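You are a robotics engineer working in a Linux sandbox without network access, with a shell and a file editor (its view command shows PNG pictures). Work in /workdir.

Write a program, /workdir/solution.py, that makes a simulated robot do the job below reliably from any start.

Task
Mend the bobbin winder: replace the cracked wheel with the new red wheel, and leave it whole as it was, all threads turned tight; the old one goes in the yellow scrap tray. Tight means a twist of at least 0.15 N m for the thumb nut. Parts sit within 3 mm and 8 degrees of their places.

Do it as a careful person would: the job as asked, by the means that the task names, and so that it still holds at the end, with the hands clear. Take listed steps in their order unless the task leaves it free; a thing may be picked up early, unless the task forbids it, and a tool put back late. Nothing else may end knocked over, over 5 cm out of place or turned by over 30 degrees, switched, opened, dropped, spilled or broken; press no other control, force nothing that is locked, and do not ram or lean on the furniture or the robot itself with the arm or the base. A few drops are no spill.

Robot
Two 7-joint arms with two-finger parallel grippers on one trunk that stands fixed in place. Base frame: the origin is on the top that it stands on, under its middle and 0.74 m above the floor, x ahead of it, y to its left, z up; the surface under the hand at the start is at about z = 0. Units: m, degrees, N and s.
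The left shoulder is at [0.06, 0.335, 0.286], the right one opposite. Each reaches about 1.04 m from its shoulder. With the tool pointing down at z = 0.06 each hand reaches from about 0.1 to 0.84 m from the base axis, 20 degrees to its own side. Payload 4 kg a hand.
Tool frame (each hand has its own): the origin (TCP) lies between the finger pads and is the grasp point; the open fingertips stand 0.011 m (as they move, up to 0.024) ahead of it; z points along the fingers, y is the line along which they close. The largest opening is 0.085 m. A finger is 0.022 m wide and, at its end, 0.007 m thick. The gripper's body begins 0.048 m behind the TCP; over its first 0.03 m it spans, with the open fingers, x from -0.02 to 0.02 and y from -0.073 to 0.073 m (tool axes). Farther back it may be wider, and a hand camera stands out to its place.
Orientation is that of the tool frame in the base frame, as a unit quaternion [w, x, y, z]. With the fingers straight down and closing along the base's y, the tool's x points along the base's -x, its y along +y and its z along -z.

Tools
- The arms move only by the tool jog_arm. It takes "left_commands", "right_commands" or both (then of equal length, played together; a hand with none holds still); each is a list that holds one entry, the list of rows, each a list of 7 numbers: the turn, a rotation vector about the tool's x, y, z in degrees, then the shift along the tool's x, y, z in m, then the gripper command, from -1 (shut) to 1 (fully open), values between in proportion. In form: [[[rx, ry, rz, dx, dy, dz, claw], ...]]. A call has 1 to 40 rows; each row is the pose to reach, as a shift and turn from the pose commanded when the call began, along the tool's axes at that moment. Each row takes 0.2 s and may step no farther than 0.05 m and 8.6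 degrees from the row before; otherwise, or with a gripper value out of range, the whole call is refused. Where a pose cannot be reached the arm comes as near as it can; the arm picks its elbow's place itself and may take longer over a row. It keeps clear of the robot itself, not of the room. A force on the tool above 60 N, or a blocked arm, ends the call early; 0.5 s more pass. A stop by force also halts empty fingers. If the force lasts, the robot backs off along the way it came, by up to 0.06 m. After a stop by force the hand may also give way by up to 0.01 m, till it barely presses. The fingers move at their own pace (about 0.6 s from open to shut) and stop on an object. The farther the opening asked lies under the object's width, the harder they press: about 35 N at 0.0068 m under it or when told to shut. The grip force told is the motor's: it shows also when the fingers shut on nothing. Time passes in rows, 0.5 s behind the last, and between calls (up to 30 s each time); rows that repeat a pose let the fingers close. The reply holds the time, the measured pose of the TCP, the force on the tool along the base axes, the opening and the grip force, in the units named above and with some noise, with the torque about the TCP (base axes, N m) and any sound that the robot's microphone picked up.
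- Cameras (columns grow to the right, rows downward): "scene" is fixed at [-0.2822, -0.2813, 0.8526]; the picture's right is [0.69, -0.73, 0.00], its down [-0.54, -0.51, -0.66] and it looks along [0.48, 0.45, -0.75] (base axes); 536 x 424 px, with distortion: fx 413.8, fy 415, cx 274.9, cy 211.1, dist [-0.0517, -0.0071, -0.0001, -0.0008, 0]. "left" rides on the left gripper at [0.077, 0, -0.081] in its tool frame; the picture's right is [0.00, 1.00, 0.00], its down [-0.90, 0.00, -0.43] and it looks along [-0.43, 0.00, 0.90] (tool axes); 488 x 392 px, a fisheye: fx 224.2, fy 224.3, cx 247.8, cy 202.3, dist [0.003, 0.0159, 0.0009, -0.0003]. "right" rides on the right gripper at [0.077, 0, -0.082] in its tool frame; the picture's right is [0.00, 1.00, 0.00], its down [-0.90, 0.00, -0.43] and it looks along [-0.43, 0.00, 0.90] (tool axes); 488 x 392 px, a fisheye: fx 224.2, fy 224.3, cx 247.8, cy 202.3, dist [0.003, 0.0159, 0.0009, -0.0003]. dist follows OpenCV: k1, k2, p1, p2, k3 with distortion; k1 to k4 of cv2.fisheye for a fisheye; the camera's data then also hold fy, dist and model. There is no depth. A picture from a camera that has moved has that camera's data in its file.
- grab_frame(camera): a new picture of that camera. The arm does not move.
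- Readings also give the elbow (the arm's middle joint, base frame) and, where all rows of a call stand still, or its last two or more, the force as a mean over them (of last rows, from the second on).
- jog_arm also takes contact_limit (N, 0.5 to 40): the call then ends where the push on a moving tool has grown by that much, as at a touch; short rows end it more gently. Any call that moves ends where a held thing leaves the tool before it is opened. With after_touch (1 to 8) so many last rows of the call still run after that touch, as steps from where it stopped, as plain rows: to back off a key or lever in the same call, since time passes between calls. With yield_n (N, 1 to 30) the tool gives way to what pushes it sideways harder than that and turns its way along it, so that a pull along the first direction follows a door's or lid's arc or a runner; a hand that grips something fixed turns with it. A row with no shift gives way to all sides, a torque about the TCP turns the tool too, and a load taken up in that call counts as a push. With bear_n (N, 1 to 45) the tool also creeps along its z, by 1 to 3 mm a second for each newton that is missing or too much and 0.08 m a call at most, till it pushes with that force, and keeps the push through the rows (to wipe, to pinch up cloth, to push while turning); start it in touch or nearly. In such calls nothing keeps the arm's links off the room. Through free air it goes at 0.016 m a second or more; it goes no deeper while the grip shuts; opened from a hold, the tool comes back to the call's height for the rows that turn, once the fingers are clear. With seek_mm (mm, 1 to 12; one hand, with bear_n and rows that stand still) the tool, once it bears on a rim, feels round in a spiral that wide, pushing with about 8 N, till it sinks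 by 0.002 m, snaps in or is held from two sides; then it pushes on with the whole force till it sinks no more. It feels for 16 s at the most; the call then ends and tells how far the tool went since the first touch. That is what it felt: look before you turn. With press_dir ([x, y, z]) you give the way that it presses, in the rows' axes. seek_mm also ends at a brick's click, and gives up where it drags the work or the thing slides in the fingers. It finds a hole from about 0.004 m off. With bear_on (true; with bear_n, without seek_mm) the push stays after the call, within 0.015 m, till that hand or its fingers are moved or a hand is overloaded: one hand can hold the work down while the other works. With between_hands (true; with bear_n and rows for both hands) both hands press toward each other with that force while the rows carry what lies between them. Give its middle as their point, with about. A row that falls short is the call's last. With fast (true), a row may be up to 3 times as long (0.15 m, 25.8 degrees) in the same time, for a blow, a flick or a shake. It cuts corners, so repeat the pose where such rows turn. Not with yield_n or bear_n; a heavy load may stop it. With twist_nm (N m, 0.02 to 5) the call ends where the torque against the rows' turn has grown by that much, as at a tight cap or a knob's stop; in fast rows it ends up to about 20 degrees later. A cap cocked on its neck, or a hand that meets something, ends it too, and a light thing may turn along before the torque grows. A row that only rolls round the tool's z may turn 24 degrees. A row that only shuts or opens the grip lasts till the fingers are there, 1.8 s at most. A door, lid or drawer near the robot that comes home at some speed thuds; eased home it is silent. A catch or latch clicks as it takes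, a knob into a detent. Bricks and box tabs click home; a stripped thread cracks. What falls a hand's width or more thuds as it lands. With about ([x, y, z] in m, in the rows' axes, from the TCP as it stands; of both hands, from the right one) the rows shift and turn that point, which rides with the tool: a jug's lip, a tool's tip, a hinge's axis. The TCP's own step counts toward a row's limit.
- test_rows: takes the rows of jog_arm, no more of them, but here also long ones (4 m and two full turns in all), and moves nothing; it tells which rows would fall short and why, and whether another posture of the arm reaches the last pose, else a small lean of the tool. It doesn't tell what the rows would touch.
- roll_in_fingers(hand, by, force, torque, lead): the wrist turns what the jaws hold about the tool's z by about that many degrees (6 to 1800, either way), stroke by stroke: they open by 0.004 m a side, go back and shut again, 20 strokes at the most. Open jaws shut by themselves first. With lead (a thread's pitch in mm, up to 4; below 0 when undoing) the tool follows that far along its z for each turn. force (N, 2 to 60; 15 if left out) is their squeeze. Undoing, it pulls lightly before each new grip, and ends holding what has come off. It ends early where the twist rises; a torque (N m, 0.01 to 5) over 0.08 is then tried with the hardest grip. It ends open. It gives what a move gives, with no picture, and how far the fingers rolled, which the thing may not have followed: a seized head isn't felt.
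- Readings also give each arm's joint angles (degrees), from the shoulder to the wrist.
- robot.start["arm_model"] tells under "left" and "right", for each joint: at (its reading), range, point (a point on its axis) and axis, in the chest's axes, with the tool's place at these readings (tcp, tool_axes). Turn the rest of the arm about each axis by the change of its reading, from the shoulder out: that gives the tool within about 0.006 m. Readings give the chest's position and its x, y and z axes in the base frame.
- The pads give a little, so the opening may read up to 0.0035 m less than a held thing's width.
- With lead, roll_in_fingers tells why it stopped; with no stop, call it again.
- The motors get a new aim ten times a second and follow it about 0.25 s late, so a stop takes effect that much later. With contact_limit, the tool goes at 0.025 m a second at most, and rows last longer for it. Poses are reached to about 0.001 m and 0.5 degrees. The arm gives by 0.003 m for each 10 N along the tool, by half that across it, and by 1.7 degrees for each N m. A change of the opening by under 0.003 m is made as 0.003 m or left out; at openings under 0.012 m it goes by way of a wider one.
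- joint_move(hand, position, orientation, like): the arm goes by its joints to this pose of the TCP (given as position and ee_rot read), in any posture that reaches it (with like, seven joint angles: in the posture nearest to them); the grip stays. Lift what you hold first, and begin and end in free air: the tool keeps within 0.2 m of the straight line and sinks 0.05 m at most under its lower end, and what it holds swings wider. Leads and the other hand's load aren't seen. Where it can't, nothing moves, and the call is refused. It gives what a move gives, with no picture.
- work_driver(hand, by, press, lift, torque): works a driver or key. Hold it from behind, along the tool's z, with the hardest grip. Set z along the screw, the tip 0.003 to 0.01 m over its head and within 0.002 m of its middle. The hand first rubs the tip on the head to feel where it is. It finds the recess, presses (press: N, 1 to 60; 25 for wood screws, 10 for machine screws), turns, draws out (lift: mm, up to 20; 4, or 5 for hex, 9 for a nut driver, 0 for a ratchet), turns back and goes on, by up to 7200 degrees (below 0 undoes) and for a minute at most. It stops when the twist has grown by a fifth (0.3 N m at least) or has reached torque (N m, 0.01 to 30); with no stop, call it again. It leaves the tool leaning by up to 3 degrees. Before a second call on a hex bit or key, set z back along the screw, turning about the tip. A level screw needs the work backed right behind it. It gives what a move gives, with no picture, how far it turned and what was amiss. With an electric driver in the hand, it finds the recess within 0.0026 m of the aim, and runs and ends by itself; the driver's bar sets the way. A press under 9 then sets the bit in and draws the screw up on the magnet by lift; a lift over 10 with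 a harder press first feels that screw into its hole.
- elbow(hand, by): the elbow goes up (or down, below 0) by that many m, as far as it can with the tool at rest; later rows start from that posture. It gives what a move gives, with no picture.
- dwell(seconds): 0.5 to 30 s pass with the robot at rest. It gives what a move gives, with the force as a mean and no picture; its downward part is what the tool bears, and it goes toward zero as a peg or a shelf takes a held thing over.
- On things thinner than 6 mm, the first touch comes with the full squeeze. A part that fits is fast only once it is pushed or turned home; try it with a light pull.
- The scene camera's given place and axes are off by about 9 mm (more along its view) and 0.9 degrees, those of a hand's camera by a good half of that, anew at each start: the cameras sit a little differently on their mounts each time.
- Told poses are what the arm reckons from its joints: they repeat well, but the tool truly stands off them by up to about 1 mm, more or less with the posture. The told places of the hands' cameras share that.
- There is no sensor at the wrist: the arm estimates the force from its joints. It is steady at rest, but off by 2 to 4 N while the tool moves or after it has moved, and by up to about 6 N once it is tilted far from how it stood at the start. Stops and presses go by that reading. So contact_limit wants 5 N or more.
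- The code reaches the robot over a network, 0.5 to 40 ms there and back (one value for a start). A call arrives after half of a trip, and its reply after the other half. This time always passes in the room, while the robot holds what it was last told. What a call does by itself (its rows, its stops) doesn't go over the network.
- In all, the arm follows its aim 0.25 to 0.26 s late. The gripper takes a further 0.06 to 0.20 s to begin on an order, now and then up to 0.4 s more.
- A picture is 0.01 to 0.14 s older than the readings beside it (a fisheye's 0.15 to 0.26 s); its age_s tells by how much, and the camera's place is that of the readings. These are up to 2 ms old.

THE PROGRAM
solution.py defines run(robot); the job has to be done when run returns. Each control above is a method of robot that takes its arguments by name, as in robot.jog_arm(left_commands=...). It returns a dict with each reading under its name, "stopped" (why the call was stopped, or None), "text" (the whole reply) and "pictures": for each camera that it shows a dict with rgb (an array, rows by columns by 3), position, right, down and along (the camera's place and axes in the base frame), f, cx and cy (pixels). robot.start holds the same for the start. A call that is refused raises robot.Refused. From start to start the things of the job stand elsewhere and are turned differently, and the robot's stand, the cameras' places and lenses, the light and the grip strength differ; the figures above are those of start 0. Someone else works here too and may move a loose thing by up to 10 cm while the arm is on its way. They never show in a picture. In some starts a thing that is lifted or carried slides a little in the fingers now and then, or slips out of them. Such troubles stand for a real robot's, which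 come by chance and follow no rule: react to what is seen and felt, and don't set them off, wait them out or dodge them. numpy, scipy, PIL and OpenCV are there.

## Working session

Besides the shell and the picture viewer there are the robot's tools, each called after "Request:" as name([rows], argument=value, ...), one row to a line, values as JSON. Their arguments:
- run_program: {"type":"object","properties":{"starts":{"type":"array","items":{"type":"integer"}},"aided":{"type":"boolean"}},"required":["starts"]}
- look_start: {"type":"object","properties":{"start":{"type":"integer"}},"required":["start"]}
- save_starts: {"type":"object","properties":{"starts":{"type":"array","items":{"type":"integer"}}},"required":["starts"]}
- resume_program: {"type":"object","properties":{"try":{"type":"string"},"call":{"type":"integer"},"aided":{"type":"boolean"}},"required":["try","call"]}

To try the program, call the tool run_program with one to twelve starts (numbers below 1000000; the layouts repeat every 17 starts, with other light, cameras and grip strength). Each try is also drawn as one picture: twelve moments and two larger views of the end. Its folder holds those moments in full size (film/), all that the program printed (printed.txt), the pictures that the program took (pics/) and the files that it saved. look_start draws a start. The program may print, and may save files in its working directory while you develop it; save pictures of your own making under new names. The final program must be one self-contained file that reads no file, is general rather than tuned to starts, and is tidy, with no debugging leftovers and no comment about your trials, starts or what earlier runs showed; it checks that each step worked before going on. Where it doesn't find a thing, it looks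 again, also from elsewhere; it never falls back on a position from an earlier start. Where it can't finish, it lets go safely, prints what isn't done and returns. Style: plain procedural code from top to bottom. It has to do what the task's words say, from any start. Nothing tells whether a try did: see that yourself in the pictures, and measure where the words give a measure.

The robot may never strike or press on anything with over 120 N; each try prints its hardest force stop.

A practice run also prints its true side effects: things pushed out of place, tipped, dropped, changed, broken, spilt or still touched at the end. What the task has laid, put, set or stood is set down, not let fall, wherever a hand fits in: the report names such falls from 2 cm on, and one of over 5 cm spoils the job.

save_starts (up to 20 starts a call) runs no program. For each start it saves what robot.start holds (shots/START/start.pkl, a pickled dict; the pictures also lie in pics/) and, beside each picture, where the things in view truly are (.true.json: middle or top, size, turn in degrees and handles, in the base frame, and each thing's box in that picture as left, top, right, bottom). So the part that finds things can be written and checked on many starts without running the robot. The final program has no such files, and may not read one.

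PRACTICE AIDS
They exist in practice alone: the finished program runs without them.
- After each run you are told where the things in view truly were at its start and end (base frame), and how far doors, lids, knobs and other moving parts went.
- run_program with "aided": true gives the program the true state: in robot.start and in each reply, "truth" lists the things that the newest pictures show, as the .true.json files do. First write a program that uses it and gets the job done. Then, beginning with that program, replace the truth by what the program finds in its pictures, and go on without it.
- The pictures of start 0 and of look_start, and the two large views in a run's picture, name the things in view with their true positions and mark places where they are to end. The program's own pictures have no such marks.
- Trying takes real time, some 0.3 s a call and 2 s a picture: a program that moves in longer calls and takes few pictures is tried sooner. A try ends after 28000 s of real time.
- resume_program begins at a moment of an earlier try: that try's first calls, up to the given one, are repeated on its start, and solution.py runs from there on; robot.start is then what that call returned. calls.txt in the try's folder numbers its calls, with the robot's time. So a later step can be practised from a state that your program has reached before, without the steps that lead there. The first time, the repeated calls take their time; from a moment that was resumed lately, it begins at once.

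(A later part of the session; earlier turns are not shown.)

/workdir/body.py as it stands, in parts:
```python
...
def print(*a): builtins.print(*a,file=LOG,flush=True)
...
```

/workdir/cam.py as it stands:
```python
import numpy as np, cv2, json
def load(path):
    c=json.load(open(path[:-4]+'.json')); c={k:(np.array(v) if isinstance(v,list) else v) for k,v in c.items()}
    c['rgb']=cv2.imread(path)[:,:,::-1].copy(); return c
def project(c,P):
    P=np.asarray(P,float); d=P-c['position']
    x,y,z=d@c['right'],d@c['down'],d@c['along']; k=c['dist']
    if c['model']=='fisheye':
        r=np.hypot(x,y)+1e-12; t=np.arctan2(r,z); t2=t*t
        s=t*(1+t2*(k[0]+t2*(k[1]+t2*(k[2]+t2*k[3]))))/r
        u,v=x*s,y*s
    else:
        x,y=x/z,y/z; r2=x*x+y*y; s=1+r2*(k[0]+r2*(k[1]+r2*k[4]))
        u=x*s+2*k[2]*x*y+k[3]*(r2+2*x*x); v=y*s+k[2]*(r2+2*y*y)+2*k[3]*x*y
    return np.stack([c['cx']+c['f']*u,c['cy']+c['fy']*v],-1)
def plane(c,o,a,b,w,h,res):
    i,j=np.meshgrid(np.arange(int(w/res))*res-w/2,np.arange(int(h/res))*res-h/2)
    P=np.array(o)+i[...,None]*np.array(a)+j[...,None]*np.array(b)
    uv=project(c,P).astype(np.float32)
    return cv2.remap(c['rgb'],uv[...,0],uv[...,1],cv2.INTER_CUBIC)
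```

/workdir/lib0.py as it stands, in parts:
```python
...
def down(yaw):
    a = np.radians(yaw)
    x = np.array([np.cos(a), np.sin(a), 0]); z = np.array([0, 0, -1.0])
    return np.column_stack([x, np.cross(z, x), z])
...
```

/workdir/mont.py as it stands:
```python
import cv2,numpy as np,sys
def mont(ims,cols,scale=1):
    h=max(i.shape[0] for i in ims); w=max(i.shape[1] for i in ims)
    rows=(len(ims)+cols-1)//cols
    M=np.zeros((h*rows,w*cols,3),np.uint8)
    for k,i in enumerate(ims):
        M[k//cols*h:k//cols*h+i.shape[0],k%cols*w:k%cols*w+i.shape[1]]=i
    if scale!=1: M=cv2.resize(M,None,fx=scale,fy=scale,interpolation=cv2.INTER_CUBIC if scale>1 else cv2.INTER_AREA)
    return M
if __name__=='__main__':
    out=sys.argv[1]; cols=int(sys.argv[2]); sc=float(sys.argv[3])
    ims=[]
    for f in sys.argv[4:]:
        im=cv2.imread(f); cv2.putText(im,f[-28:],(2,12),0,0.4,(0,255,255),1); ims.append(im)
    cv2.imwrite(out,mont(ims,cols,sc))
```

View /workdir/v/a.png

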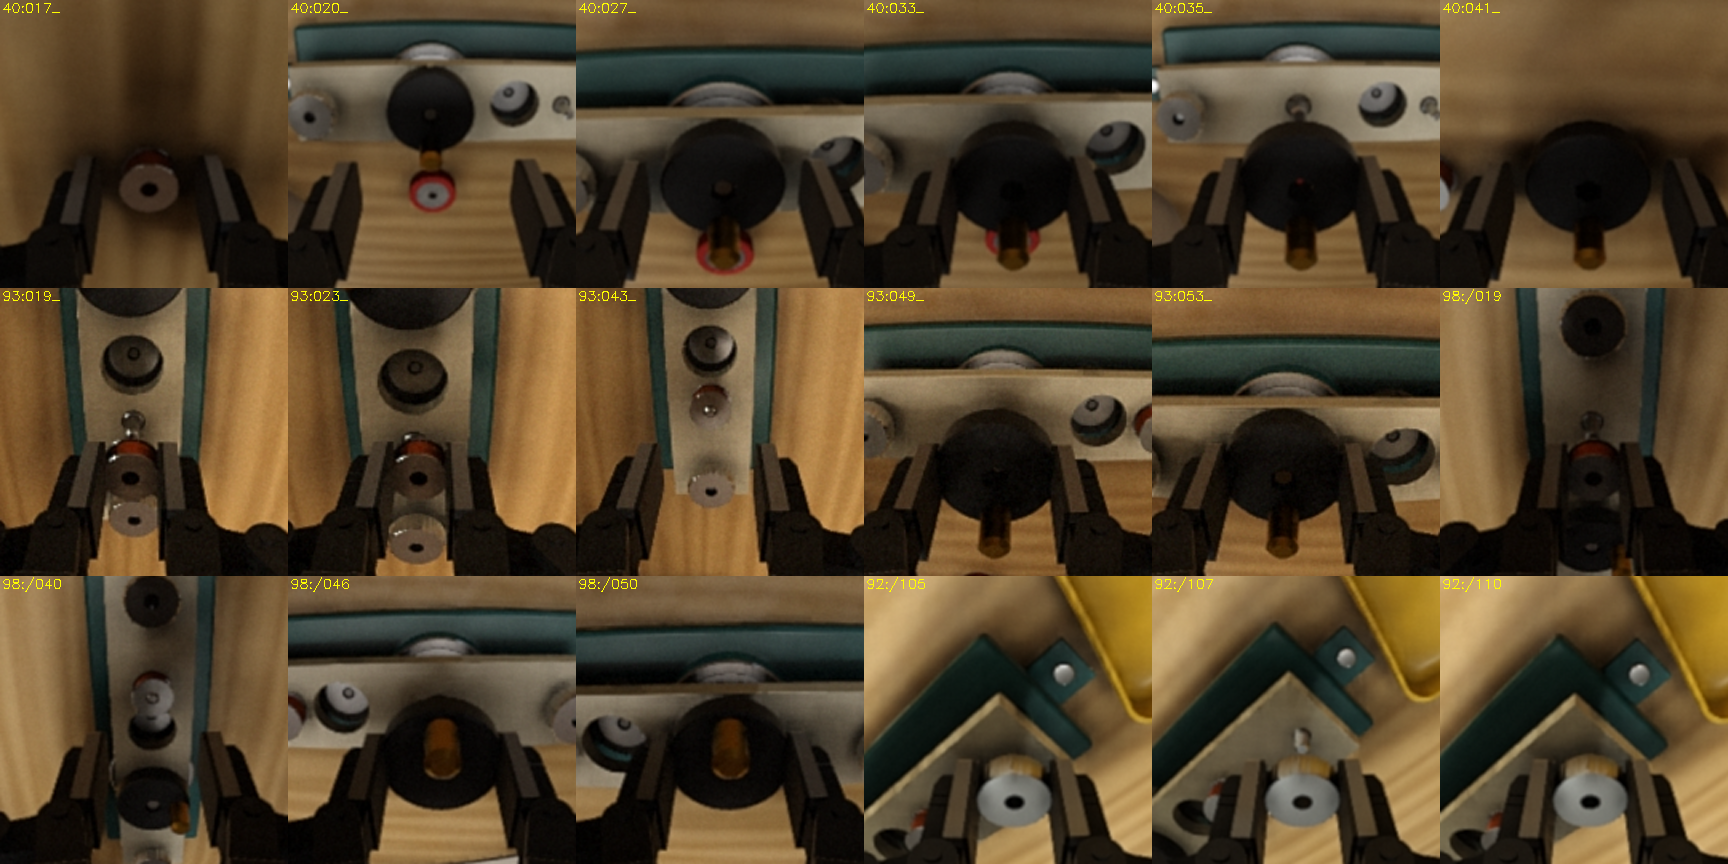

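```bash
cd /workdir; cat > col.py <<'E'
import numpy as np, cv2, glob, json
from cam import *
def feats(rgb):
    L=np.log(cv2.GaussianBlur(rgb.astype(np.float32),(0,0),0.8)+12)
    F=np.dstack([L[...,0]-L[...,1],L[...,1]-L[...,2],L[...,1]])
    m=(F[...,0]>0.08)&(F[...,0]<0.6)&(F[...,1]>0.28)&(F[...,1]<1.1)&(F[...,2]>np.log(60))
    return F,np.median(F[m],0),m.mean()
if __name__=='__main__':
  fs=[]
  for d in sorted(glob.glob('runs/008_start*')): fs+= [f for f in sorted(glob.glob(d+'/pics/*.png'))[4:7:2]]
  ims=[]
  for f in fs:
    c=load(f); F,w,fr=feats(c['rgb']); G=F-w
    print(f,w.round(2),round(fr,2))
    ims.append(np.hstack([c['rgb'][:,:,::-1],cv2.applyColorMap(np.uint8(np.clip(128+G[...,0]*128/0.6,0,255)),cv2.COLORMAP_JET),cv2.applyColorMap(np.uint8(np.clip(128+G[...,1]*128/0.6,0,255)),cv2.COLORMAP_JET)]))
  from mont import mont
  cv2.imwrite('v/a.png',mont(ims[::2],2,0.6))
E
python3 col.py; python3 - <<'E'
import sys; sys.path.insert(0,'/workdir')
from col import *
for s in range(17):
    print(s,*[feats(load(f'/workdir/shots/{s}/pics/000_{c}.png')['rgb'])[1].round(2) for c in ('left','right')])
E
```

```text
runs/008_start1/pics/009_left.png [0.23 0.4  5.08] 0.38
runs/008_start1/pics/015_left.png [0.24 0.47 4.97] 0.4
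runs/008_start10/pics/009_right.png [0.28 0.44 4.65] 0.46
runs/008_start10/pics/015_right.png [0.26 0.46 4.77] 0.4
runs/008_start11/pics/009_left.png [0.27 0.4  4.84] 0.33
runs/008_start11/pics/015_left.png [0.27 0.45 4.77] 0.32
runs/008_start14/pics/009_right.png [0.22 0.36 5.02] 0.55
runs/008_start14/pics/015_right.png [0.19 0.4  5.16] 0.49
runs/008_start16/pics/009_left.png [0.25 0.42 4.76] 0.37
runs/008_start16/pics/015_left.png [0.25 0.48 4.69] 0.3
runs/008_start3/pics/009_right.png [0.32 0.49 4.71] 0.59
runs/008_start3/pics/014_right.png [0.3  0.54 4.81] 0.5
runs/008_start4/pics/009_left.png [0.24 0.4  4.81] 0.51
runs/008_start4/pics/015_left.png [0.25 0.5  4.85] 0.42
runs/008_start6/pics/009_left.png [0.24 0.39 4.91] 0.53
runs/008_start6/pics/015_left.png [0.25 0.47 4.87] 0.43
0 [0.23 0.42 5.02] [0.23 0.42 4.77]
1 [0.27 0.41 4.8 ] [0.22 0.44 4.84]
2 [0.23 0.38 4.82] [0.23 0.4  4.81]
3 [0.28 0.45 4.89] [0.31 0.53 4.8 ]
4 [0.28 0.41 4.75] [0.29 0.47 4.82]
5 [0.24 0.41 4.63] [0.3  0.49 4.72]
6 [0.28 0.41 4.78] [0.27 0.41 4.99]
7 [0.3  0.41 4.6 ] [0.21 0.43 4.74]
8 [0.24 0.4  4.8 ] [0.27 0.41 4.72]
9 [0.24 0.4  4.77] [0.25 0.41 4.88]
10 [0.25 0.44 4.95] [0.27 0.45 4.76]
11 [0.31 0.49 4.63] [0.3  0.49 4.6 ]
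12 [0.21 0.38 5.  ] [0.24 0.4  4.73]
13 [0.27 0.38 4.8 ] [0.24 0.43 4.93]
14 [0.16 0.37 5.19] [0.2  0.39 5.15]
15 [0.24 0.41 4.85] [0.23 0.46 4.67]
16 [0.28 0.47 4.75] [0.26 0.49 4.58]
```

View /workdir/v/a.png

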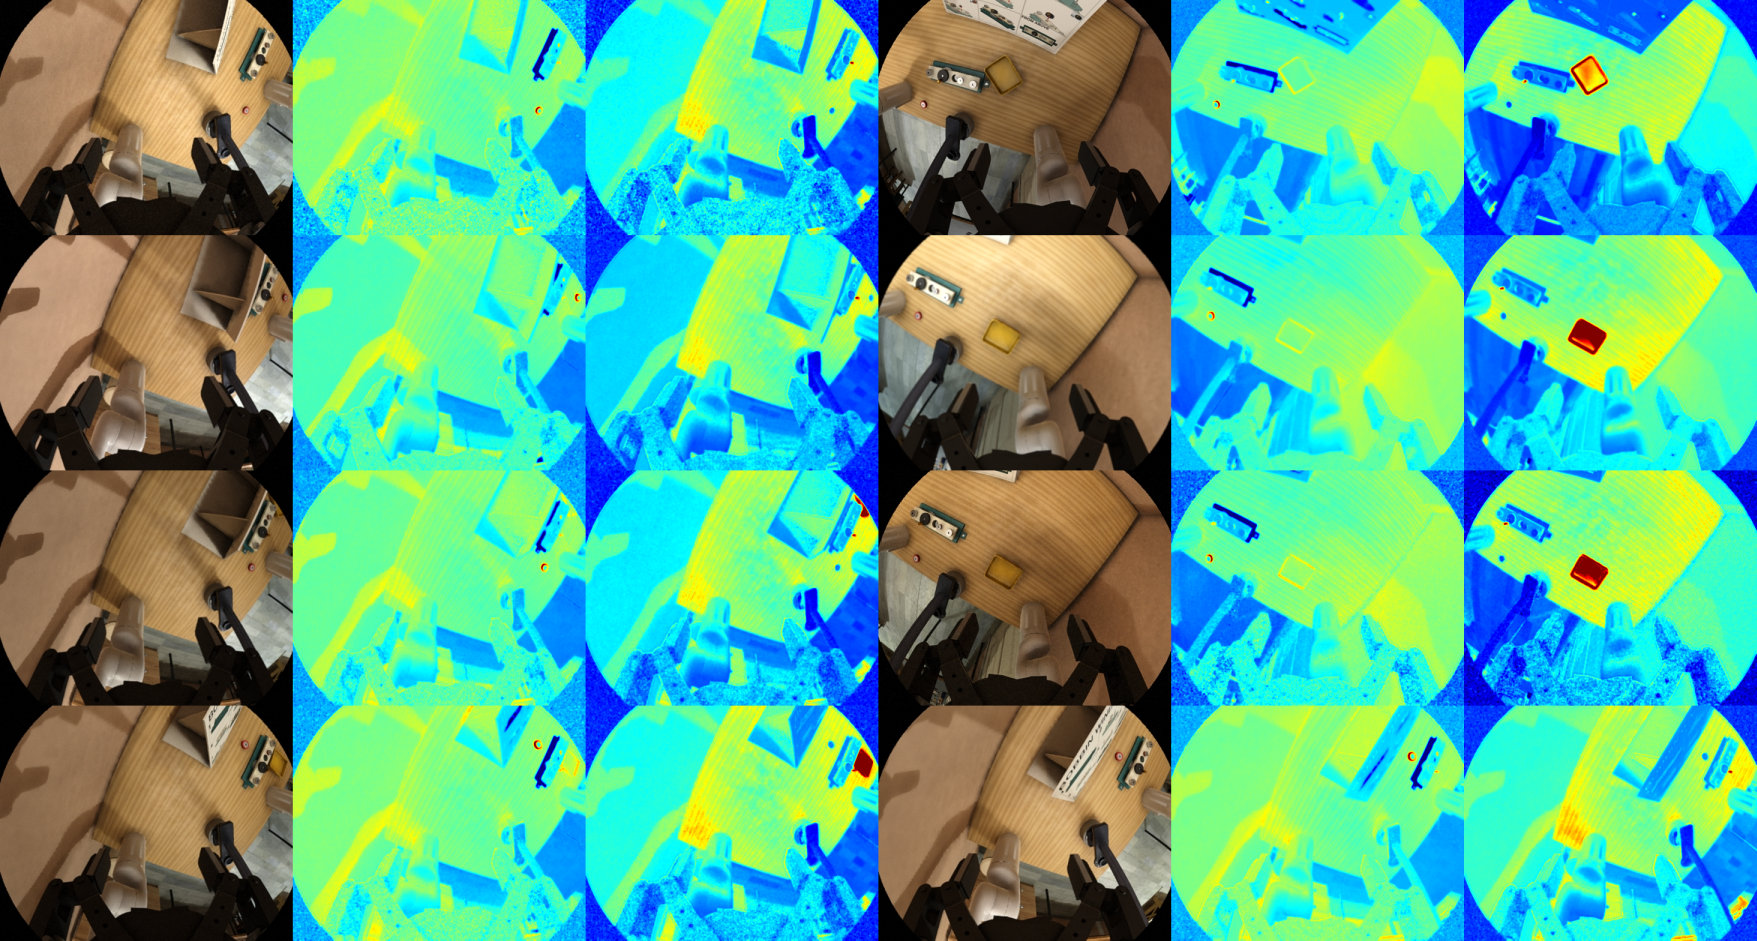

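```bash
mkdir -p /workdir/src; cd /workdir/src; cat > s1_head.py <<'E'
"""Mend the bobbin winder: strip it, swap the cracked wheel for the red one, and rebuild it.

Lengths are in metres and angles in degrees, in the base frame. The place of a thing is
(x, y, z of its underside, yaw). The pose of a hand is (x, y, z of the TCP, yaw, pitch): yaw is
the heading of the tool's x axis, and with pitch 0 the fingers point straight down.
"""
import itertools
from types import SimpleNamespace

import cv2
import numpy as np
from scipy.optimize import least_squares
from scipy.spatial.transform import Rotation

E
cat > s2_vision.py <<'E'
# ---------------------------------------------------------------- plane geometry

def wrap(angle):
    return (angle + 180) % 360 - 180


def heading(angle):
    return np.stack([np.cos(np.radians(angle)), np.sin(np.radians(angle))], -1)


def bearing(vector):
    return np.degrees(np.arctan2(vector[1], vector[0]))


def apart(a, b):
    return float(np.hypot(a[0] - b[0], a[1] - b[1]))


def placed(places, points):
    """Points given in a thing's own frame, in the base frame, for one place or a list of them."""
    x, y, z, yaw = np.moveaxis(np.asarray(places)[..., None, :4], -1, 0)
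    c, s = np.cos(np.radians(yaw)), np.sin(np.radians(yaw))
    u, v, w = np.asarray(points, x.dtype).T
    return np.stack([x + c * u - s * v, y + s * u + c * v, z + w], -1)


def grid(*ticks):
    return np.stack(np.meshgrid(*ticks, indexing="ij"), -1).reshape(-1, len(ticks))


# ---------------------------------------------------------------- what the things look like

WOOD, RED, TEAL, YELLOW, PALE, DARK = range(6)


def circle(radius, z, count=16, at=(0, 0)):
    """Rows of point, outward normal and the widest probe that still fits the outline."""
    normals = heading(np.arange(count) * 360 / count)
    return np.array([[*(at + radius * n), z, *n, 0, 0.7 * radius] for n in normals])


def oblong(half_x, half_y, z, count_x, count_y):
    span = 0.5 * min(half_x, half_y)
    along = lambda half, count: (np.arange(count) + 0.5) * 2 * half / count - half
    return np.array(
        [[x, s * half_y, z, 0, s, 0, span] for x in along(half_x, count_x) for s in (-1, 1)]
        + [[s * half_x, y, z, s, 0, 0, span] for y in along(half_y, count_y) for s in (-1, 1)])


def template(edges, colours, feet=()):
    """Edges are (outline, weight); feet are edges that show only on the side that faces the
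    camera; colours are (points, colour, weight)."""
    outlines = [(rows, weight, False) for rows, weight in edges]
    outlines += [(rows, weight, True) for rows, weight in feet]
    rows = np.vstack([rows for rows, _, _ in outlines])
    return SimpleNamespace(
        points=rows[:, :3], normals=rows[:, 3:6], spans=rows[:, 6],
        weights=np.concatenate([np.full(len(r), weight / len(r)) for r, weight, _ in outlines]),
        is_foot=np.concatenate([np.full(len(r), foot) for r, _, foot in outlines]),
        colours=[(points[:, :3], colour, weight) for points, colour, weight in colours],
        radius=np.hypot(rows[:, 0], rows[:, 1]).max())


def disc(radius, height, colours=(), rings=()):
    """A round part with a bore."""
    edges = [(circle(radius, height, 24), 2), (circle(0.003, height, 12), 1), *rings]
    return template(edges, colours, feet=[(circle(radius, 0, 24), 1)])


def leaning(rows, foot):
    """Rows drawn on a flat sheet, stood up at 60 degrees on its edge y = -foot."""
    tilt = Rotation.from_euler("x", 60, degrees=True)
    points = tilt.apply(rows[:, :3] + [0, foot, 0])
    return np.column_stack([points, tilt.apply(rows[:, 3:6]), rows[:, 6]])


HANDLE_AT = (0, -0.014)
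COVER_HOLES = [(-0.09, 0.0038), (-0.029, 0.006), (0.016, 0.012), (0.043, 0.0045), (0.09, 0.0038)]

BOBBIN = disc(0.010, 0.0115)
NUT = disc(0.013, 0.0145)
OLD_WHEEL = disc(0.017, 0.012, [(circle(0.014, 0.012), DARK, 0.2)], [(circle(0.011, 0.012), 2)])
NEW_WHEEL = disc(0.017, 0.012, [(circle(0.014, 0.012), RED, 0.6)], [(circle(0.011, 0.012), 2)])
CRANK = template(
    [(circle(0.020, 0.012, 32), 3), (circle(0.005, 0.032, 12, HANDLE_AT), 0.7)],
    [(circle(0.015, 0.012), DARK, 0.3), (circle(0.003, 0.032, 6, HANDLE_AT), YELLOW, 0.15)],
    feet=[(circle(0.020, 0, 32), 3)])
COVER = template(
    [(oblong(0.104, 0.022, 0.009, 24, 4), 3)]
    + [(circle(radius, 0.009, 12, (u, 0)), 0.7) for u, radius in COVER_HOLES],
    [(oblong(0.099, 0.017, 0.009, 12, 0), PALE, 0.3)])
WINDER = template(
    [(oblong(0.110, 0.035, 0.012, 8, 0), 1), (oblong(0.104, 0.022, 0.043, 8, 0), 1),
     (circle(0.020, 0.056, 12, (-0.029, 0)), 1.5), (circle(0.012, 0.043, 8, (0.016, 0)), 0.5)],
    [(oblong(0.105, 0.029, 0.012, 8, 0), TEAL, 0.6), (oblong(0.12, 0.06, 0, 6, 0), WOOD, 0.4),
     (circle(0.011, 0.056, 6, (-0.029, 0)), DARK, 0.4)])
TRAY = template(
    [(oblong(0.055, 0.045, 0.025, 6, 5), 1)],
    [(oblong(0.048, 0.038, 0.02, 4, 3), YELLOW, 0.7), (oblong(0.068, 0.058, 0.02, 4, 3), YELLOW, -0.7)])
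LEAFLET = template(
    [(leaning(oblong(0.21, 0.153, 0, 10, 7), 0.153), 1)],
    [(leaning(oblong(0.195, 0.138, 0, 8, 6), 0.153), PALE, 0.7),
     (leaning(oblong(0.23, 0.173, 0, 8, 6), 0.153), PALE, -0.7)])


# ---------------------------------------------------------------- finding things in pictures

def ramp(value, low, high):
    return np.clip((value - low) / (high - low), 0, 1)


def project(view, points):
    """Fisheye pixel columns and rows of base-frame points."""
    rays = (points - view.position).astype(np.float32) @ view.axes.astype(np.float32)
    x, y, z = np.moveaxis(rays, -1, 0)
    side = np.sqrt(x * x + y * y) + np.float32(1e-9)
    angle = np.arctan2(side, z)
    scale = angle * np.polyval(view.lens, angle * angle) / side
    return view.cx + view.fx * scale * x, view.cy + view.fy * scale * y


def sample(view, image, points, outside=0.0):
    columns, rows = project(view, points)
    return cv2.remap(image, columns, rows, cv2.INTER_LINEAR, borderValue=(outside,) * 4)


def remounted(position, axes, mount):
    """A camera's place and axes, corrected by a shift and a turn in its own frame."""
    return position + axes @ mount[:3], axes @ Rotation.from_rotvec(mount[3:]).as_matrix()


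def make_view(picture, mount):
    """A hand camera's picture with its pose and maps of the colours, told apart from the wood's."""
    told = (np.array(picture["position"]),
            np.column_stack([picture["right"], picture["down"], picture["along"]]))
    view = SimpleNamespace(
        told=told, lens=np.float32([*picture["dist"][::-1], 1]), fx=float(picture["f"]),
        fy=float(picture["fy"]), cx=float(picture["cx"]), cy=float(picture["cy"]))
    view.position, view.axes = remounted(*told, mount)
    rgb = cv2.GaussianBlur(np.float32(picture["rgb"]), (0, 0), 0.7)
    view.shades = np.log(rgb + 25)
    red, green, blue = np.moveaxis(np.log(rgb + 12), -1, 0)
    tints = np.dstack([red - green, green - blue, green])
    ticks = np.linspace(-0.2, 0.2, 25)
    below = sample(view, tints, (grid(ticks, ticks, [0]) + [*view.position[:2], 0])[None])[0]
    woody = np.all((below > [0.08, 0.28, 4.1]) & (below < [0.6, 1.1, 5.6]), axis=1)
    wood = np.median(below[woody], axis=0) if woody.sum() > 20 else [0.25, 0.45, 4.8]
    redder, yellower, lighter = np.moveaxis(tints - np.float32(wood), -1, 0)
    view.colours = {
        WOOD: ramp(abs(redder), 0.18, 0.1) * ramp(abs(yellower - 0.04), 0.26, 0.17)
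        * ramp(lighter, -1.3, -1.0),
        RED: ramp(redder, 0.15, 0.35),
        TEAL: ramp(redder, -0.25, -0.4),
        YELLOW: ramp(yellower, 0.12, 0.3),
        PALE: ramp(yellower, -0.1, -0.2) * ramp(lighter, -0.6, -0.3),
        DARK: ramp(lighter, -0.4, -0.9)}
    return view


def rate(view, shape, places, slack):
    """How well the picture shows the thing at each of the places, give or take the slack."""
    pixel = np.linalg.norm(view.position - places[:, :3].mean(axis=0)) / view.fx
    probes = shape.normals * np.minimum(max(0.6 * slack, pixel), shape.spans)[:, None]
    inner, outer = placed(places, shape.points - probes), placed(places, shape.points + probes)
    step = sample(view, view.shades, inner, np.nan) - sample(view, view.shades, outer, np.nan)
    contrast = np.nan_to_num(np.sqrt(np.einsum("ijk,ijk->ij", step, step)))
    facing = np.einsum("ijk,ijk->ij", outer - inner, view.position - outer) > 0
    weights = shape.weights * (facing | ~shape.is_foot)
    score = (weights * contrast / (contrast + 0.3)).sum(axis=1) / weights.sum(axis=1)
    for points, colour, weight in shape.colours:
        score += weight * sample(view, view.colours[colour], placed(places, points)).mean(axis=1)
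    return score


def rate_all(views, shape, places, slack):
    batches = np.array_split(np.float32(places), len(places) // 4000 + 1)
    return np.concatenate([np.mean([rate(view, shape, batch, slack) for view in views], axis=0)
                           for batch in batches])


def locate(views, shape, guess, reach, step, allowed=None):
    """The best place within reach (x, y, z, yaw) of the guess, and its score.

    The best few places of a grid, `step` apart, each climb uphill in ever finer steps.
    """
    guess, reach = np.array(guess, float), np.array(reach, float)
    steps = np.array([step, step, step, np.degrees(step / shape.radius)]) * (reach > 0)
    counts = [int(np.ceil(r / s)) if s else 0 for r, s in zip(reach, steps)]
    places = guess + grid(*[np.linspace(-r, r, 2 * n + 1) for r, n in zip(reach, counts)])
    if allowed:
        places = places[allowed(places)]
    if not len(places):
        return guess, 0.0
    places = places[np.argsort(-rate_all(views, shape, places, step))[:3000]]
    best = []
    while len(places) and len(best) < 24:
        best.append(places[0])
        places = places[np.any(abs(places - places[0]) > 1.5 * steps, axis=1)]
    best, moves = np.array(best), grid(*[(0, -1, 1) if s else (0,) for s in steps])
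    for shrink in np.repeat(0.5 ** np.arange(1, 6), 2):
        trials = best[:, None] + moves * steps * shrink
        scores = rate_all(views, shape, trials.reshape(-1, 4), step * shrink).reshape(len(best), -1)
        scores -= np.any(abs(trials - guess) > reach + steps, axis=-1)
        keep = np.argsort(-scores.max(axis=1))[:max(3, len(best) * 3 // 4)]
        best = trials[keep, scores[keep].argmax(axis=1)]
    return best[0], float(scores.max())

E
cd ..; cat > dev.py <<'E'
import numpy as np, cv2, json, glob, time, sys
from cam import load
from mont import mont
def module(*parts):
    g={}
    exec(''.join(open('/workdir/src/'+p).read() for p in parts),g); return g
def draw(g,view,rgb,shape,place,scale=3,size=None,colour=(0,255,0)):
    P=g['placed'](np.array(place,float),shape.points); u,v=g['project'](view,P)
    im=cv2.resize(rgb[:,:,::-1],None,fx=scale,fy=scale,interpolation=cv2.INTER_CUBIC)
    for a,b in zip(u,v): cv2.circle(im,(int((a+.5)*scale*16-8),int((b+.5)*scale*16-8)),14,colour,-1,cv2.LINE_AA,4)
    if size:
        cx,cy=int(u.mean()*scale),int(v.mean()*scale); w,h=size
        im=cv2.copyMakeBorder(im,h,h,w,w,0)[max(0,cy+h-h//2):cy+h+h//2,max(0,cx+w-w//2):cx+w+w//2]
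    return im
E
cat > t1.py <<'E'
from dev import *
g=module('s1_head.py','s2_vision.py'); globals().update(g)
out=[]
for d in ['009_start0','009_start2','009_start3','009_start8']:
    fs=sorted(glob.glob(f'runs/{d}/pics/*.png'))[4:7]
    cs=[load(f) for f in fs]; views=[make_view(c,np.zeros(6)) for c in cs]
    t=time.time(); w=locate(views,WINDER,(0.28,0,0,0),(0.28,0.55,0,180),0.018); t1=time.time()-t
    t=time.time(); l=locate(views,LEAFLET,(*w[0][:2],0,w[0][3]),(0.4,0.4,0,60),0.03); t2=time.time()-t
    t=time.time(); tr=locate(views,TRAY,(*w[0][:2],0,0),(0.45,0.45,0,90),0.016); t3=time.time()-t
    t=time.time(); r=locate(views,NEW_WHEEL,(*w[0][:2],0,0),(0.45,0.45,0,0),0.006); t4=time.time()-t
    print(d,[(x[0].round(4).tolist(),round(x[1],2)) for x in (w,l,tr,r)],np.round([t1,t2,t3,t4],1))
    for c,v in zip(cs,views):
        im=c['rgb'][:,:,::-1].copy()
        for sh,p in ((WINDER,w),(LEAFLET,l),(TRAY,tr),(NEW_WHEEL,r)):
            u,vv=project(v,placed(p[0],sh.points))
            for a,b in zip(u,vv): cv2.circle(im,(int(a+.5),int(b+.5)),1,(255,0,0),-1)
        out.append(im)
cv2.imwrite('v/a.png',mont(out,4,0.9))
E
python3 t1.py
```

```text
009_start0 [([0.1829, 0.1586, 0.0, -90.8042], 1.41), ([0.4021, 0.1042, 0.0, -87.1035], 0.83), ([0.1503, -0.1413, 0.0, 91.3074], 1.11), ([0.0991, 0.1865, 0.0, 0.0], 0.82)] [1.5 0.3 0.5 0.6]
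009_start2 [([0.0339, -0.0366, 0.0, -45.5944], 1.14), ([0.2929, -0.1748, 0.0, -44.5351], 0.82), ([0.3657, -0.374, 0.0, 30.0724], 1.17), ([0.0725, -0.1215, 0.0, 0.0], 0.68)] [1.4 0.3 0.5 0.5]
009_start3 [([0.1886, 0.1591, 0.0, -89.5105], 1.4), ([0.3778, 0.1858, 0.0, -80.1033], 0.79), ([0.1485, -0.1427, 0.0, -89.5642], 1.18), ([0.0089, 0.209, 0.0, 0.0], 0.86)] [1.4 0.3 0.5 0.5]
009_start8 [([0.2303, -0.2534, 0.0, -44.4056], 1.2), ([0.3853, -0.156, 0.0, -36.6796], 0.86), ([0.4205, -0.4892, 0.0, -43.3667], 0.86), ([0.1476, -0.0909, 0.0, 0.0], 0.76)] [1.3 0.3 0.5 0.5]
```

View /workdir/v/a.png

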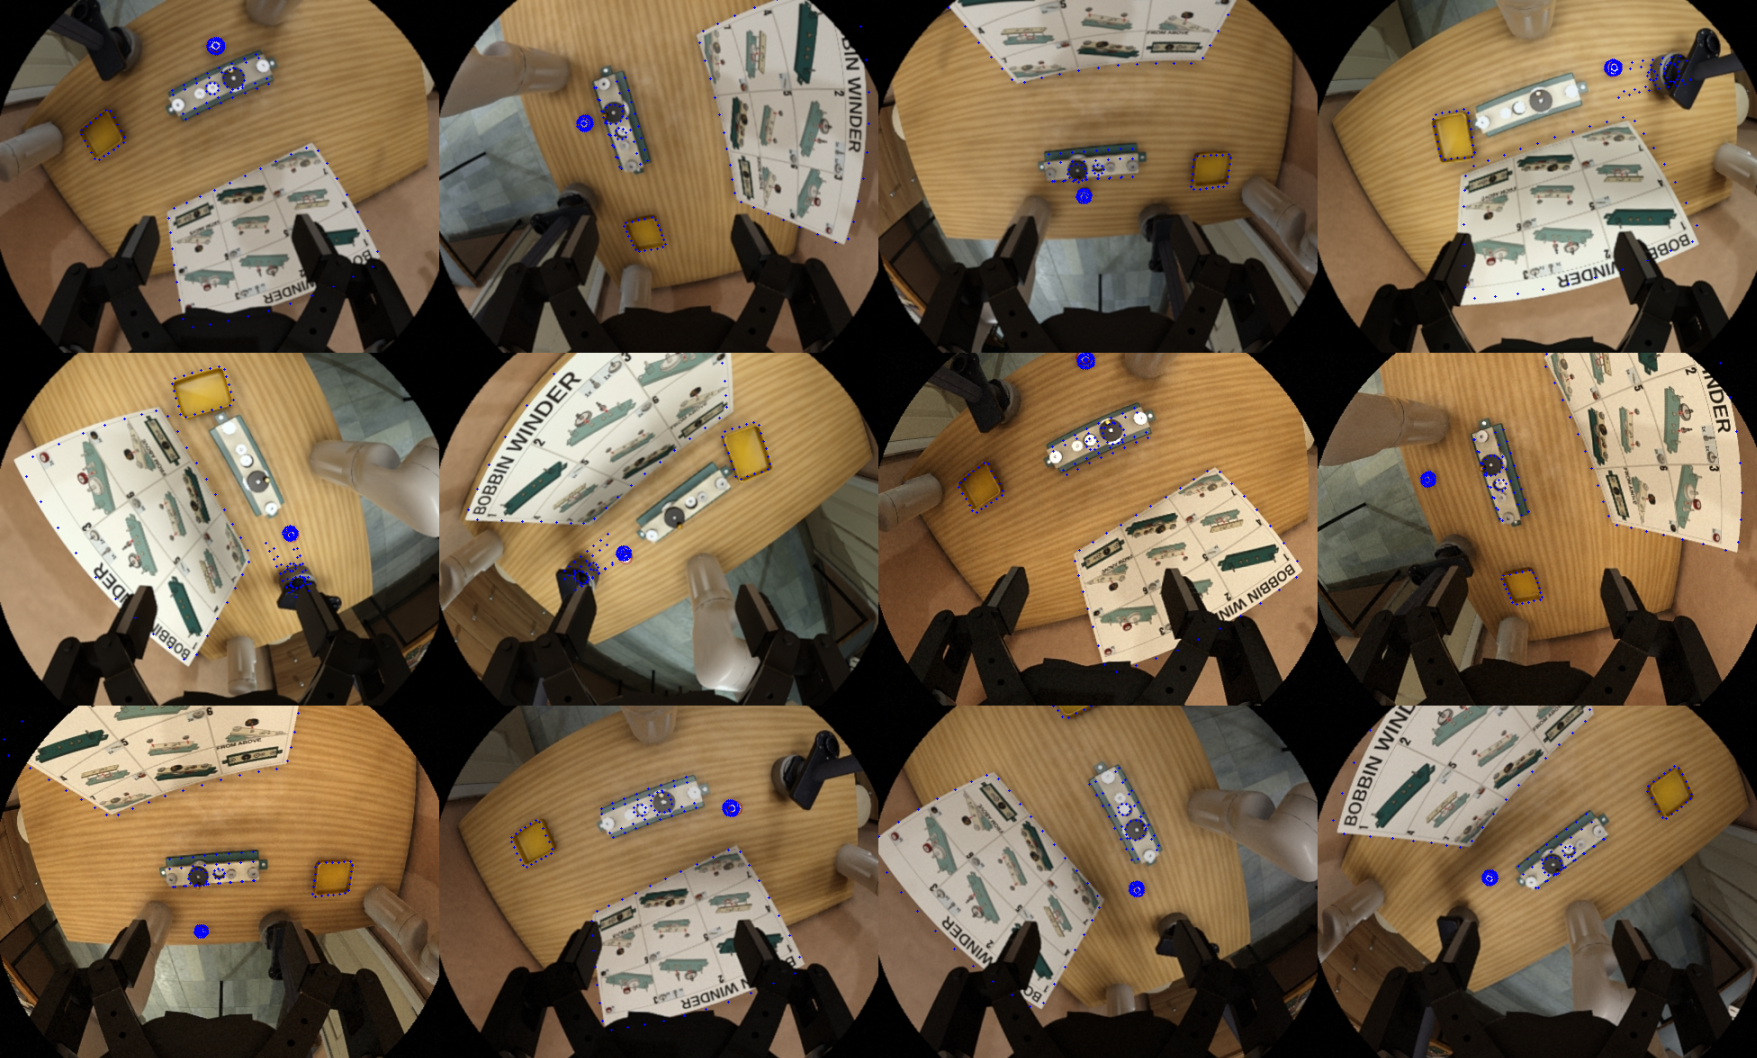

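```bash
cd /workdir; python3 - <<'E'
import re
s=open('src/s2_vision.py').read()
s=s.replace('''    [(oblong(0.105, 0.029, 0.012, 8, 0), TEAL, 0.6), (oblong(0.12, 0.06, 0, 6, 0), WOOD, 0.4),
     (circle(0.011, 0.056, 6, (-0.029, 0)), DARK, 0.4)])''','''    [(oblong(0.105, 0.029, 0.012, 8, 0), TEAL, 0.5), (oblong(0.105, 0.029, 0.012, 8, 0), WOOD, -0.4),
     (oblong(0.1, 0.015, 0.043, 8, 0), PALE, 0.4), (oblong(0.15, 0.065, 0, 6, 2), WOOD, 0.5),
     (circle(0.011, 0.056, 6, (-0.029, 0)), DARK, 0.2)])''')
s=s.replace("TEAL: ramp(redder, -0.25, -0.4)","TEAL: ramp(redder, -0.22, -0.35)")
open('src/s2_vision.py','w').write(s)
E
cat > t2.py <<'E'
from dev import *
g=module('s1_head.py','s2_vision.py'); globals().update(g)
def lean(rows,foot,a,up):
    tilt = Rotation.from_euler("x", a, degrees=True)
    return np.column_stack([tilt.apply(rows[:, :3] + [0, foot+up, 0]), tilt.apply(rows[:, 3:6]), rows[:, 6]])
D=[]
for d in ['009_start0','009_start2','009_start3','009_start8']:
    fs=sorted(glob.glob(f'runs/{d}/pics/*.png'))[4:7]
    views=[make_view(load(f),np.zeros(6)) for f in fs]
    w=locate(views,WINDER,(0.28,0,0,0),(0.28,0.55,0,180),0.018)
    o=locate(views,WINDER,(0.28,0,0,0),(0.28,0.55,0,180),0.018,lambda p:np.hypot(*(p[:,:2]-w[0][:2]).T)>0.13)
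    l=locate(views,LEAFLET,(*w[0][:2],0,w[0][3]),(0.4,0.4,0,60),0.03); D.append((views,l[0])); print(d,w,o)
for a in (56,60,64,68,72):
  for hh in (0.14,0.148,0.155):
    sh=template([(lean(oblong(0.21, hh, 0, 14, 10), hh,a,0), 1)],[])
    R=[locate(v,sh,l,(0.04,0.04,0,4),0.01) for v,l in D]
    print(a,hh,[round(r[1],2) for r in R],round(np.mean([r[1] for r in R]),3),[r[0][:2].round(3).tolist() for r in R])
E
python3 t2.py
```

```text
009_start0 (array([  0.1835    ,   0.15855242,   0.        , -89.51050507]), 1.6943810797195848) (array([4.5043750e-01, 5.0625000e-03, 0.0000000e+00, 8.5034969e+01]), 1.077026655236143)
009_start2 (array([  0.228625  ,  -0.2500746 ,   0.        , -44.58040729]), 1.461279908918323) (array([  0.32575   ,  -0.14193548,   0.        , -35.41959271]), 1.0037512451760675)
009_start3 (array([  0.1874375 ,   0.15738105,   0.        , -89.68531443]), 1.6592484911387693) (array([ 0.4380625 ,  0.10026411,  0.        , 92.20279896]), 1.1422881062829746)
009_start8 (array([  0.232     ,  -0.2551371 ,   0.        , -44.26572172]), 1.6644779603269224) (array([  0.484375  ,  -0.17854435,   0.        , 136.53845878]), 1.0492307383389947)
56 0.14 [0.32, 0.3, 0.33, 0.35] 0.324 [[0.439, 0.084], [0.314, -0.171], [0.417, 0.181], [0.397, -0.135]]
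56 0.148 [0.34, 0.31, 0.32, 0.38] 0.338 [[0.407, 0.098], [0.309, -0.164], [0.386, 0.183], [0.382, -0.156]]
56 0.155 [0.28, 0.31, 0.28, 0.32] 0.298 [[0.402, 0.095], [0.305, -0.187], [0.373, 0.193], [0.394, -0.145]]
60 0.14 [0.38, 0.29, 0.34, 0.38] 0.349 [[0.403, 0.103], [0.307, -0.179], [0.385, 0.183], [0.386, -0.16]]
60 0.148 [0.36, 0.32, 0.34, 0.41] 0.358 [[0.404, 0.101], [0.326, -0.172], [0.385, 0.183], [0.384, -0.155]]
60 0.155 [0.34, 0.35, 0.32, 0.35] 0.337 [[0.403, 0.103], [0.305, -0.179], [0.379, 0.191], [0.384, -0.155]]
64 0.14 [0.33, 0.3, 0.33, 0.37] 0.332 [[0.416, 0.082], [0.308, -0.174], [0.396, 0.172], [0.399, -0.123]]
64 0.148 [0.32, 0.32, 0.35, 0.35] 0.334 [[0.414, 0.089], [0.332, -0.184], [0.399, 0.174], [0.392, -0.145]]
64 0.155 [0.27, 0.35, 0.31, 0.3] 0.309 [[0.416, 0.082], [0.308, -0.174], [0.4, 0.173], [0.393, -0.13]]
68 0.14 [0.32, 0.28, 0.32, 0.36] 0.32 [[0.435, 0.117], [0.343, -0.172], [0.397, 0.174], [0.401, -0.118]]
68 0.148 [0.3, 0.32, 0.32, 0.32] 0.315 [[0.419, 0.097], [0.328, -0.149], [0.396, 0.174], [0.4, -0.148]]
68 0.155 [0.27, 0.34, 0.28, 0.3] 0.295 [[0.429, 0.107], [0.32, -0.171], [0.396, 0.174], [0.397, -0.13]]
72 0.14 [0.29, 0.27, 0.27, 0.32] 0.289 [[0.437, 0.116], [0.321, -0.151], [0.415, 0.176], [0.398, -0.117]]
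72 0.148 [0.28, 0.32, 0.28, 0.32] 0.299 [[0.437, 0.115], [0.351, -0.16], [0.416, 0.181], [0.399, -0.131]]
72 0.155 [0.24, 0.31, 0.26, 0.3] 0.279 [[0.417, 0.1], [0.325, -0.165], [0.394, 0.174], [0.395, -0.167]]
```

```bash
cd /workdir; sed -i 's/0\.153/0.148/g; s/oblong(0.195, 0.138/oblong(0.195, 0.133/; s/oblong(0.23, 0.173/oblong(0.23, 0.168/' src/s2_vision.py
cat > t3.py <<'E'
from dev import *
g=module('s1_head.py','s2_vision.py'); globals().update(g)
MARKS=[(NUT,-0.09,0.043),(NUT,0.09,0.043),(CRANK,-0.029,0.044),(BOBBIN,0.043,0.044),(template([(circle(0.012,0,24),1)],[]),0.016,0.043)]
def calibrate(views,winder):
    x=np.r_[np.zeros(6),winder[0],winder[1],np.radians(winder[3])]
    for rnd in range(2):
        S=[]
        for v in views:
            v.position,v.axes=remounted(*v.told,x[:6])
            seen=np.array([x[6],x[7],0,np.degrees(x[8])])
            if rnd==0: seen,_=locate([v],WINDER,seen,(0.015,0.015,0,4),0.004)
            for sh,u,z in MARKS:
                guess=[*placed(seen,[[u,0,z]])[0],seen[3]]
                p,sc=locate([v],sh,guess,(0.004/(1+rnd),0.004/(1+rnd),0,0),0.002)
                top=sh.points[0,2]
                S.append((v.told,(p[:3]+[0,0,top]-v.position)@v.axes,[u,0,z+top],sc))
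        def mis(x):
            r=[]
            for told,ray,mark,_ in S:
                o,ax=remounted(*told,x[:6]); d=ax@ray
                r+=list((o+d*(mark[2]-o[2])/d[2]-placed([x[6],x[7],0,np.degrees(x[8])],[mark])[0])[:2])
            return np.r_[r,x[:3]*0.02,x[3:6]*0.01]
        f=least_squares(mis,x,loss='cauchy',f_scale=0.0006); x=f.x
    for v in views: v.position,v.axes=remounted(*v.told,x[:6])
    return x,f.fun[:-6].reshape(len(views),-1,2),np.array([s[3] for s in S]).reshape(len(views),-1)
if __name__=='__main__':
  import pickle; ALL={}
  for d in sorted(glob.glob('runs/008_start*')):
    fs=sorted(glob.glob(d+'/pics/*.png'))[-4:]
    cs=[load(f) for f in fs]; views=[make_view(c,np.zeros(6)) for c in cs]
    w,sc=locate(views[:1],WINDER,(0.2,0,0,0),(0.1,0.4,0,180),0.012)
    t=time.time(); x,res,scs=calibrate(views[1:],w)
    for v in views: v.position,v.axes=remounted(*v.told,x[:6])
    print(d,round(sc,2),'shift',(x[:3]*1000).round(1),'turn',np.degrees(x[3:6]).round(2),'winder',x[6:8].round(4),np.degrees(x[8]).round(2),'rms',(np.sqrt((res**2).sum(-1)).mean()*1000).round(2),'max',(np.sqrt((res**2).sum(-1)).max(0)*1000).round(1),'sc',scs.min(0).round(2),round(time.time()-t,1))
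    ALL[d]=(fs,x)
  pickle.dump(ALL,open('v/cal.pkl','wb'))
E
python3 t3.py
```

```text
runs/008_start1 2.12 shift [ 2.3  8.1 -4.1] turn [-0.51  0.12  0.08] winder [ 0.2295 -0.251 ] -45.16 rms 0.86 max [0.1 1.4 2.8 0.5 1.5] sc [0.52 0.51 0.72 0.63 0.59] 0.3
runs/008_start10 1.98 shift [-5.4  4.8 -3.9] turn [ 0.51 -0.19 -0.32] winder [0.1856 0.0594] -89.17 rms 0.96 max [1.9 0.6 2.3 0.8 1.2] sc [0.53 0.51 0.83 0.39 0.64] 0.3
runs/008_start11 2.06 shift [-0.7  6.3 10. ] turn [-0.3  -0.66 -0.68] winder [ 0.2283 -0.2516] -44.94 rms 1.06 max [0.5 0.9 3.2 0.6 2. ] sc [0.49 0.49 0.83 0.63 0.69] 0.3
runs/008_start14 1.72 shift [ 1.2 -1.   1.6] turn [ 0.02  0.66 -0.03] winder [0.1849 0.1597] -89.92 rms 1.12 max [1.2 0.6 4.  1.1 1.1] sc [0.43 0.43 0.64 0.36 0.53] 0.3
runs/008_start16 2.0 shift [-1.3 -1.1 -2.2] turn [-0.33 -0.08 -0.07] winder [ 0.2302 -0.2511] -45.01 rms 0.79 max [0.4 1.6 2.5 0.5 1.3] sc [0.5  0.51 0.87 0.54 0.65] 0.3
runs/008_start3 2.02 shift [ 5.1  3.9 -3.1] turn [ 0.08 -0.26  0.04] winder [0.1854 0.1579] -90.42 rms 1.09 max [2.1 1.5 3.2 1.1 1.3] sc [0.54 0.46 0.79 0.43 0.64] 0.3
runs/008_start4 2.05 shift [-4.1  4.9 -4.6] turn [ 0.64 -0.4   0.18] winder [ 0.2301 -0.252 ] -44.97 rms 0.96 max [0.3 1.  2.4 0.8 1.9] sc [0.52 0.52 0.75 0.57 0.65] 0.3
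runs/008_start6 1.96 shift [ 3.2 -2.2 -3.7] turn [-0.22  0.09  1.01] winder [ 0.2298 -0.2516] -46.55 rms 0.91 max [0.5 0.6 2.4 0.8 1.6] sc [0.49 0.49 0.75 0.51 0.61] 0.2
```

```bash
cd /workdir; cat > t4.py <<'E'
from dev import *
import pickle
g=module('s1_head.py','s2_vision.py'); globals().update(g)
ALL=pickle.load(open('v/cal.pkl','rb'))
D=[]
for d,(fs,x) in ALL.items():
    cs=[load(f) for f in fs[1:]]
    D.append(([make_view(c,x[:6]) for c in cs],np.array([x[6],x[7],0,np.degrees(x[8])]),cs))
def sweep(name,u,v,rs,zs):
    T=np.zeros((len(rs),len(zs)))
    for i,r in enumerate(rs):
        sh=template([(circle(r,0,32),1)],[])
        for views,w,_ in D:
            c=placed(w,[[u,v,0]])[0]
            P=np.array([[c[0],c[1],z,0] for z in zs]); T[i]+=rate_all(views,sh,P,0)/len(D)
    from scipy.ndimage import maximum_filter
    pk=np.argwhere((T==maximum_filter(T,5)))
    print(name,sorted([(round(T[i,j],2),round(rs[i]*1000,2),round(zs[j]*1000,1)) for i,j in pk],reverse=True)[:4])
A=lambda a,b,s:np.arange(a,b,s)/1000
sweep('nutA',-0.09,0,A(2,16,.25),A(40,66,.5)); sweep('nutB',0.09,0,A(2,16,.25),A(40,66,.5))
sweep('crank',-0.029,0,A(2,23,.25),A(38,66,.5)); sweep('bobbin',0.043,0,A(2,13,.25),A(40,66,.5)); sweep('window',0.016,0,A(2,15,.25),A(20,50,.5))
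for v in (-0.012,-0.013,-0.014,-0.015,-0.016): sweep('handle %g'%v,-0.029,v,A(3,8,.25),A(66,82,.5))
out=[]
for views,w,cs in D[:3:2]:
    for v,c in zip(views,cs):
        out.append(draw(g,v,c['rgb'],CRANK,[*placed(w,[[-0.029,0,0.044]])[0],w[3]],5,(560,420)))
cv2.imwrite('v/a.png',mont(out,3))
E
python3 t4.py
```

```text
nutA [(np.float64(0.76), np.float64(2.25), np.float64(58.0)), (np.float64(0.49), np.float64(12.25), np.float64(57.0)), (np.float64(0.36), np.float64(13.25), np.float64(41.5)), (np.float64(0.34), np.float64(8.0), np.float64(49.0))]
nutB [(np.float64(0.74), np.float64(2.5), np.float64(59.0)), (np.float64(0.46), np.float64(12.0), np.float64(58.0)), (np.float64(0.33), np.float64(13.25), np.float64(43.0)), (np.float64(0.3), np.float64(10.75), np.float64(46.0))]
crank [(np.float64(0.75), np.float64(3.0), np.float64(54.0)), (np.float64(0.65), np.float64(22.25), np.float64(53.0)), (np.float64(0.51), np.float64(2.0), np.float64(64.5)), (np.float64(0.15), np.float64(16.0), np.float64(55.5))]
bobbin [(np.float64(0.55), np.float64(3.25), np.float64(56.0)), (np.float64(0.53), np.float64(10.25), np.float64(55.0)), (np.float64(0.53), np.float64(2.5), np.float64(53.5)), (np.float64(0.5), np.float64(2.5), np.float64(59.0))]
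window [(np.float64(0.71), np.float64(11.25), np.float64(31.5)), (np.float64(0.67), np.float64(12.75), np.float64(44.5)), (np.float64(0.56), np.float64(3.5), np.float64(28.0)), (np.float64(0.48), np.float64(2.0), np.float64(23.0))]
handle -0.012 [(np.float64(0.48), np.float64(3.0), np.float64(71.5))]
handle -0.013 [(np.float64(0.56), np.float64(4.5), np.float64(74.5))]
handle -0.014 [(np.float64(0.62), np.float64(4.5), np.float64(74.5))]
handle -0.015 [(np.float64(0.62), np.float64(5.25), np.float64(72.5)), (np.float64(0.62), np.float64(4.0), np.float64(76.5))]
handle -0.016 [(np.float64(0.6), np.float64(5.25), np.float64(71.5)), (np.float64(0.58), np.float64(4.0), np.float64(76.0))]
```

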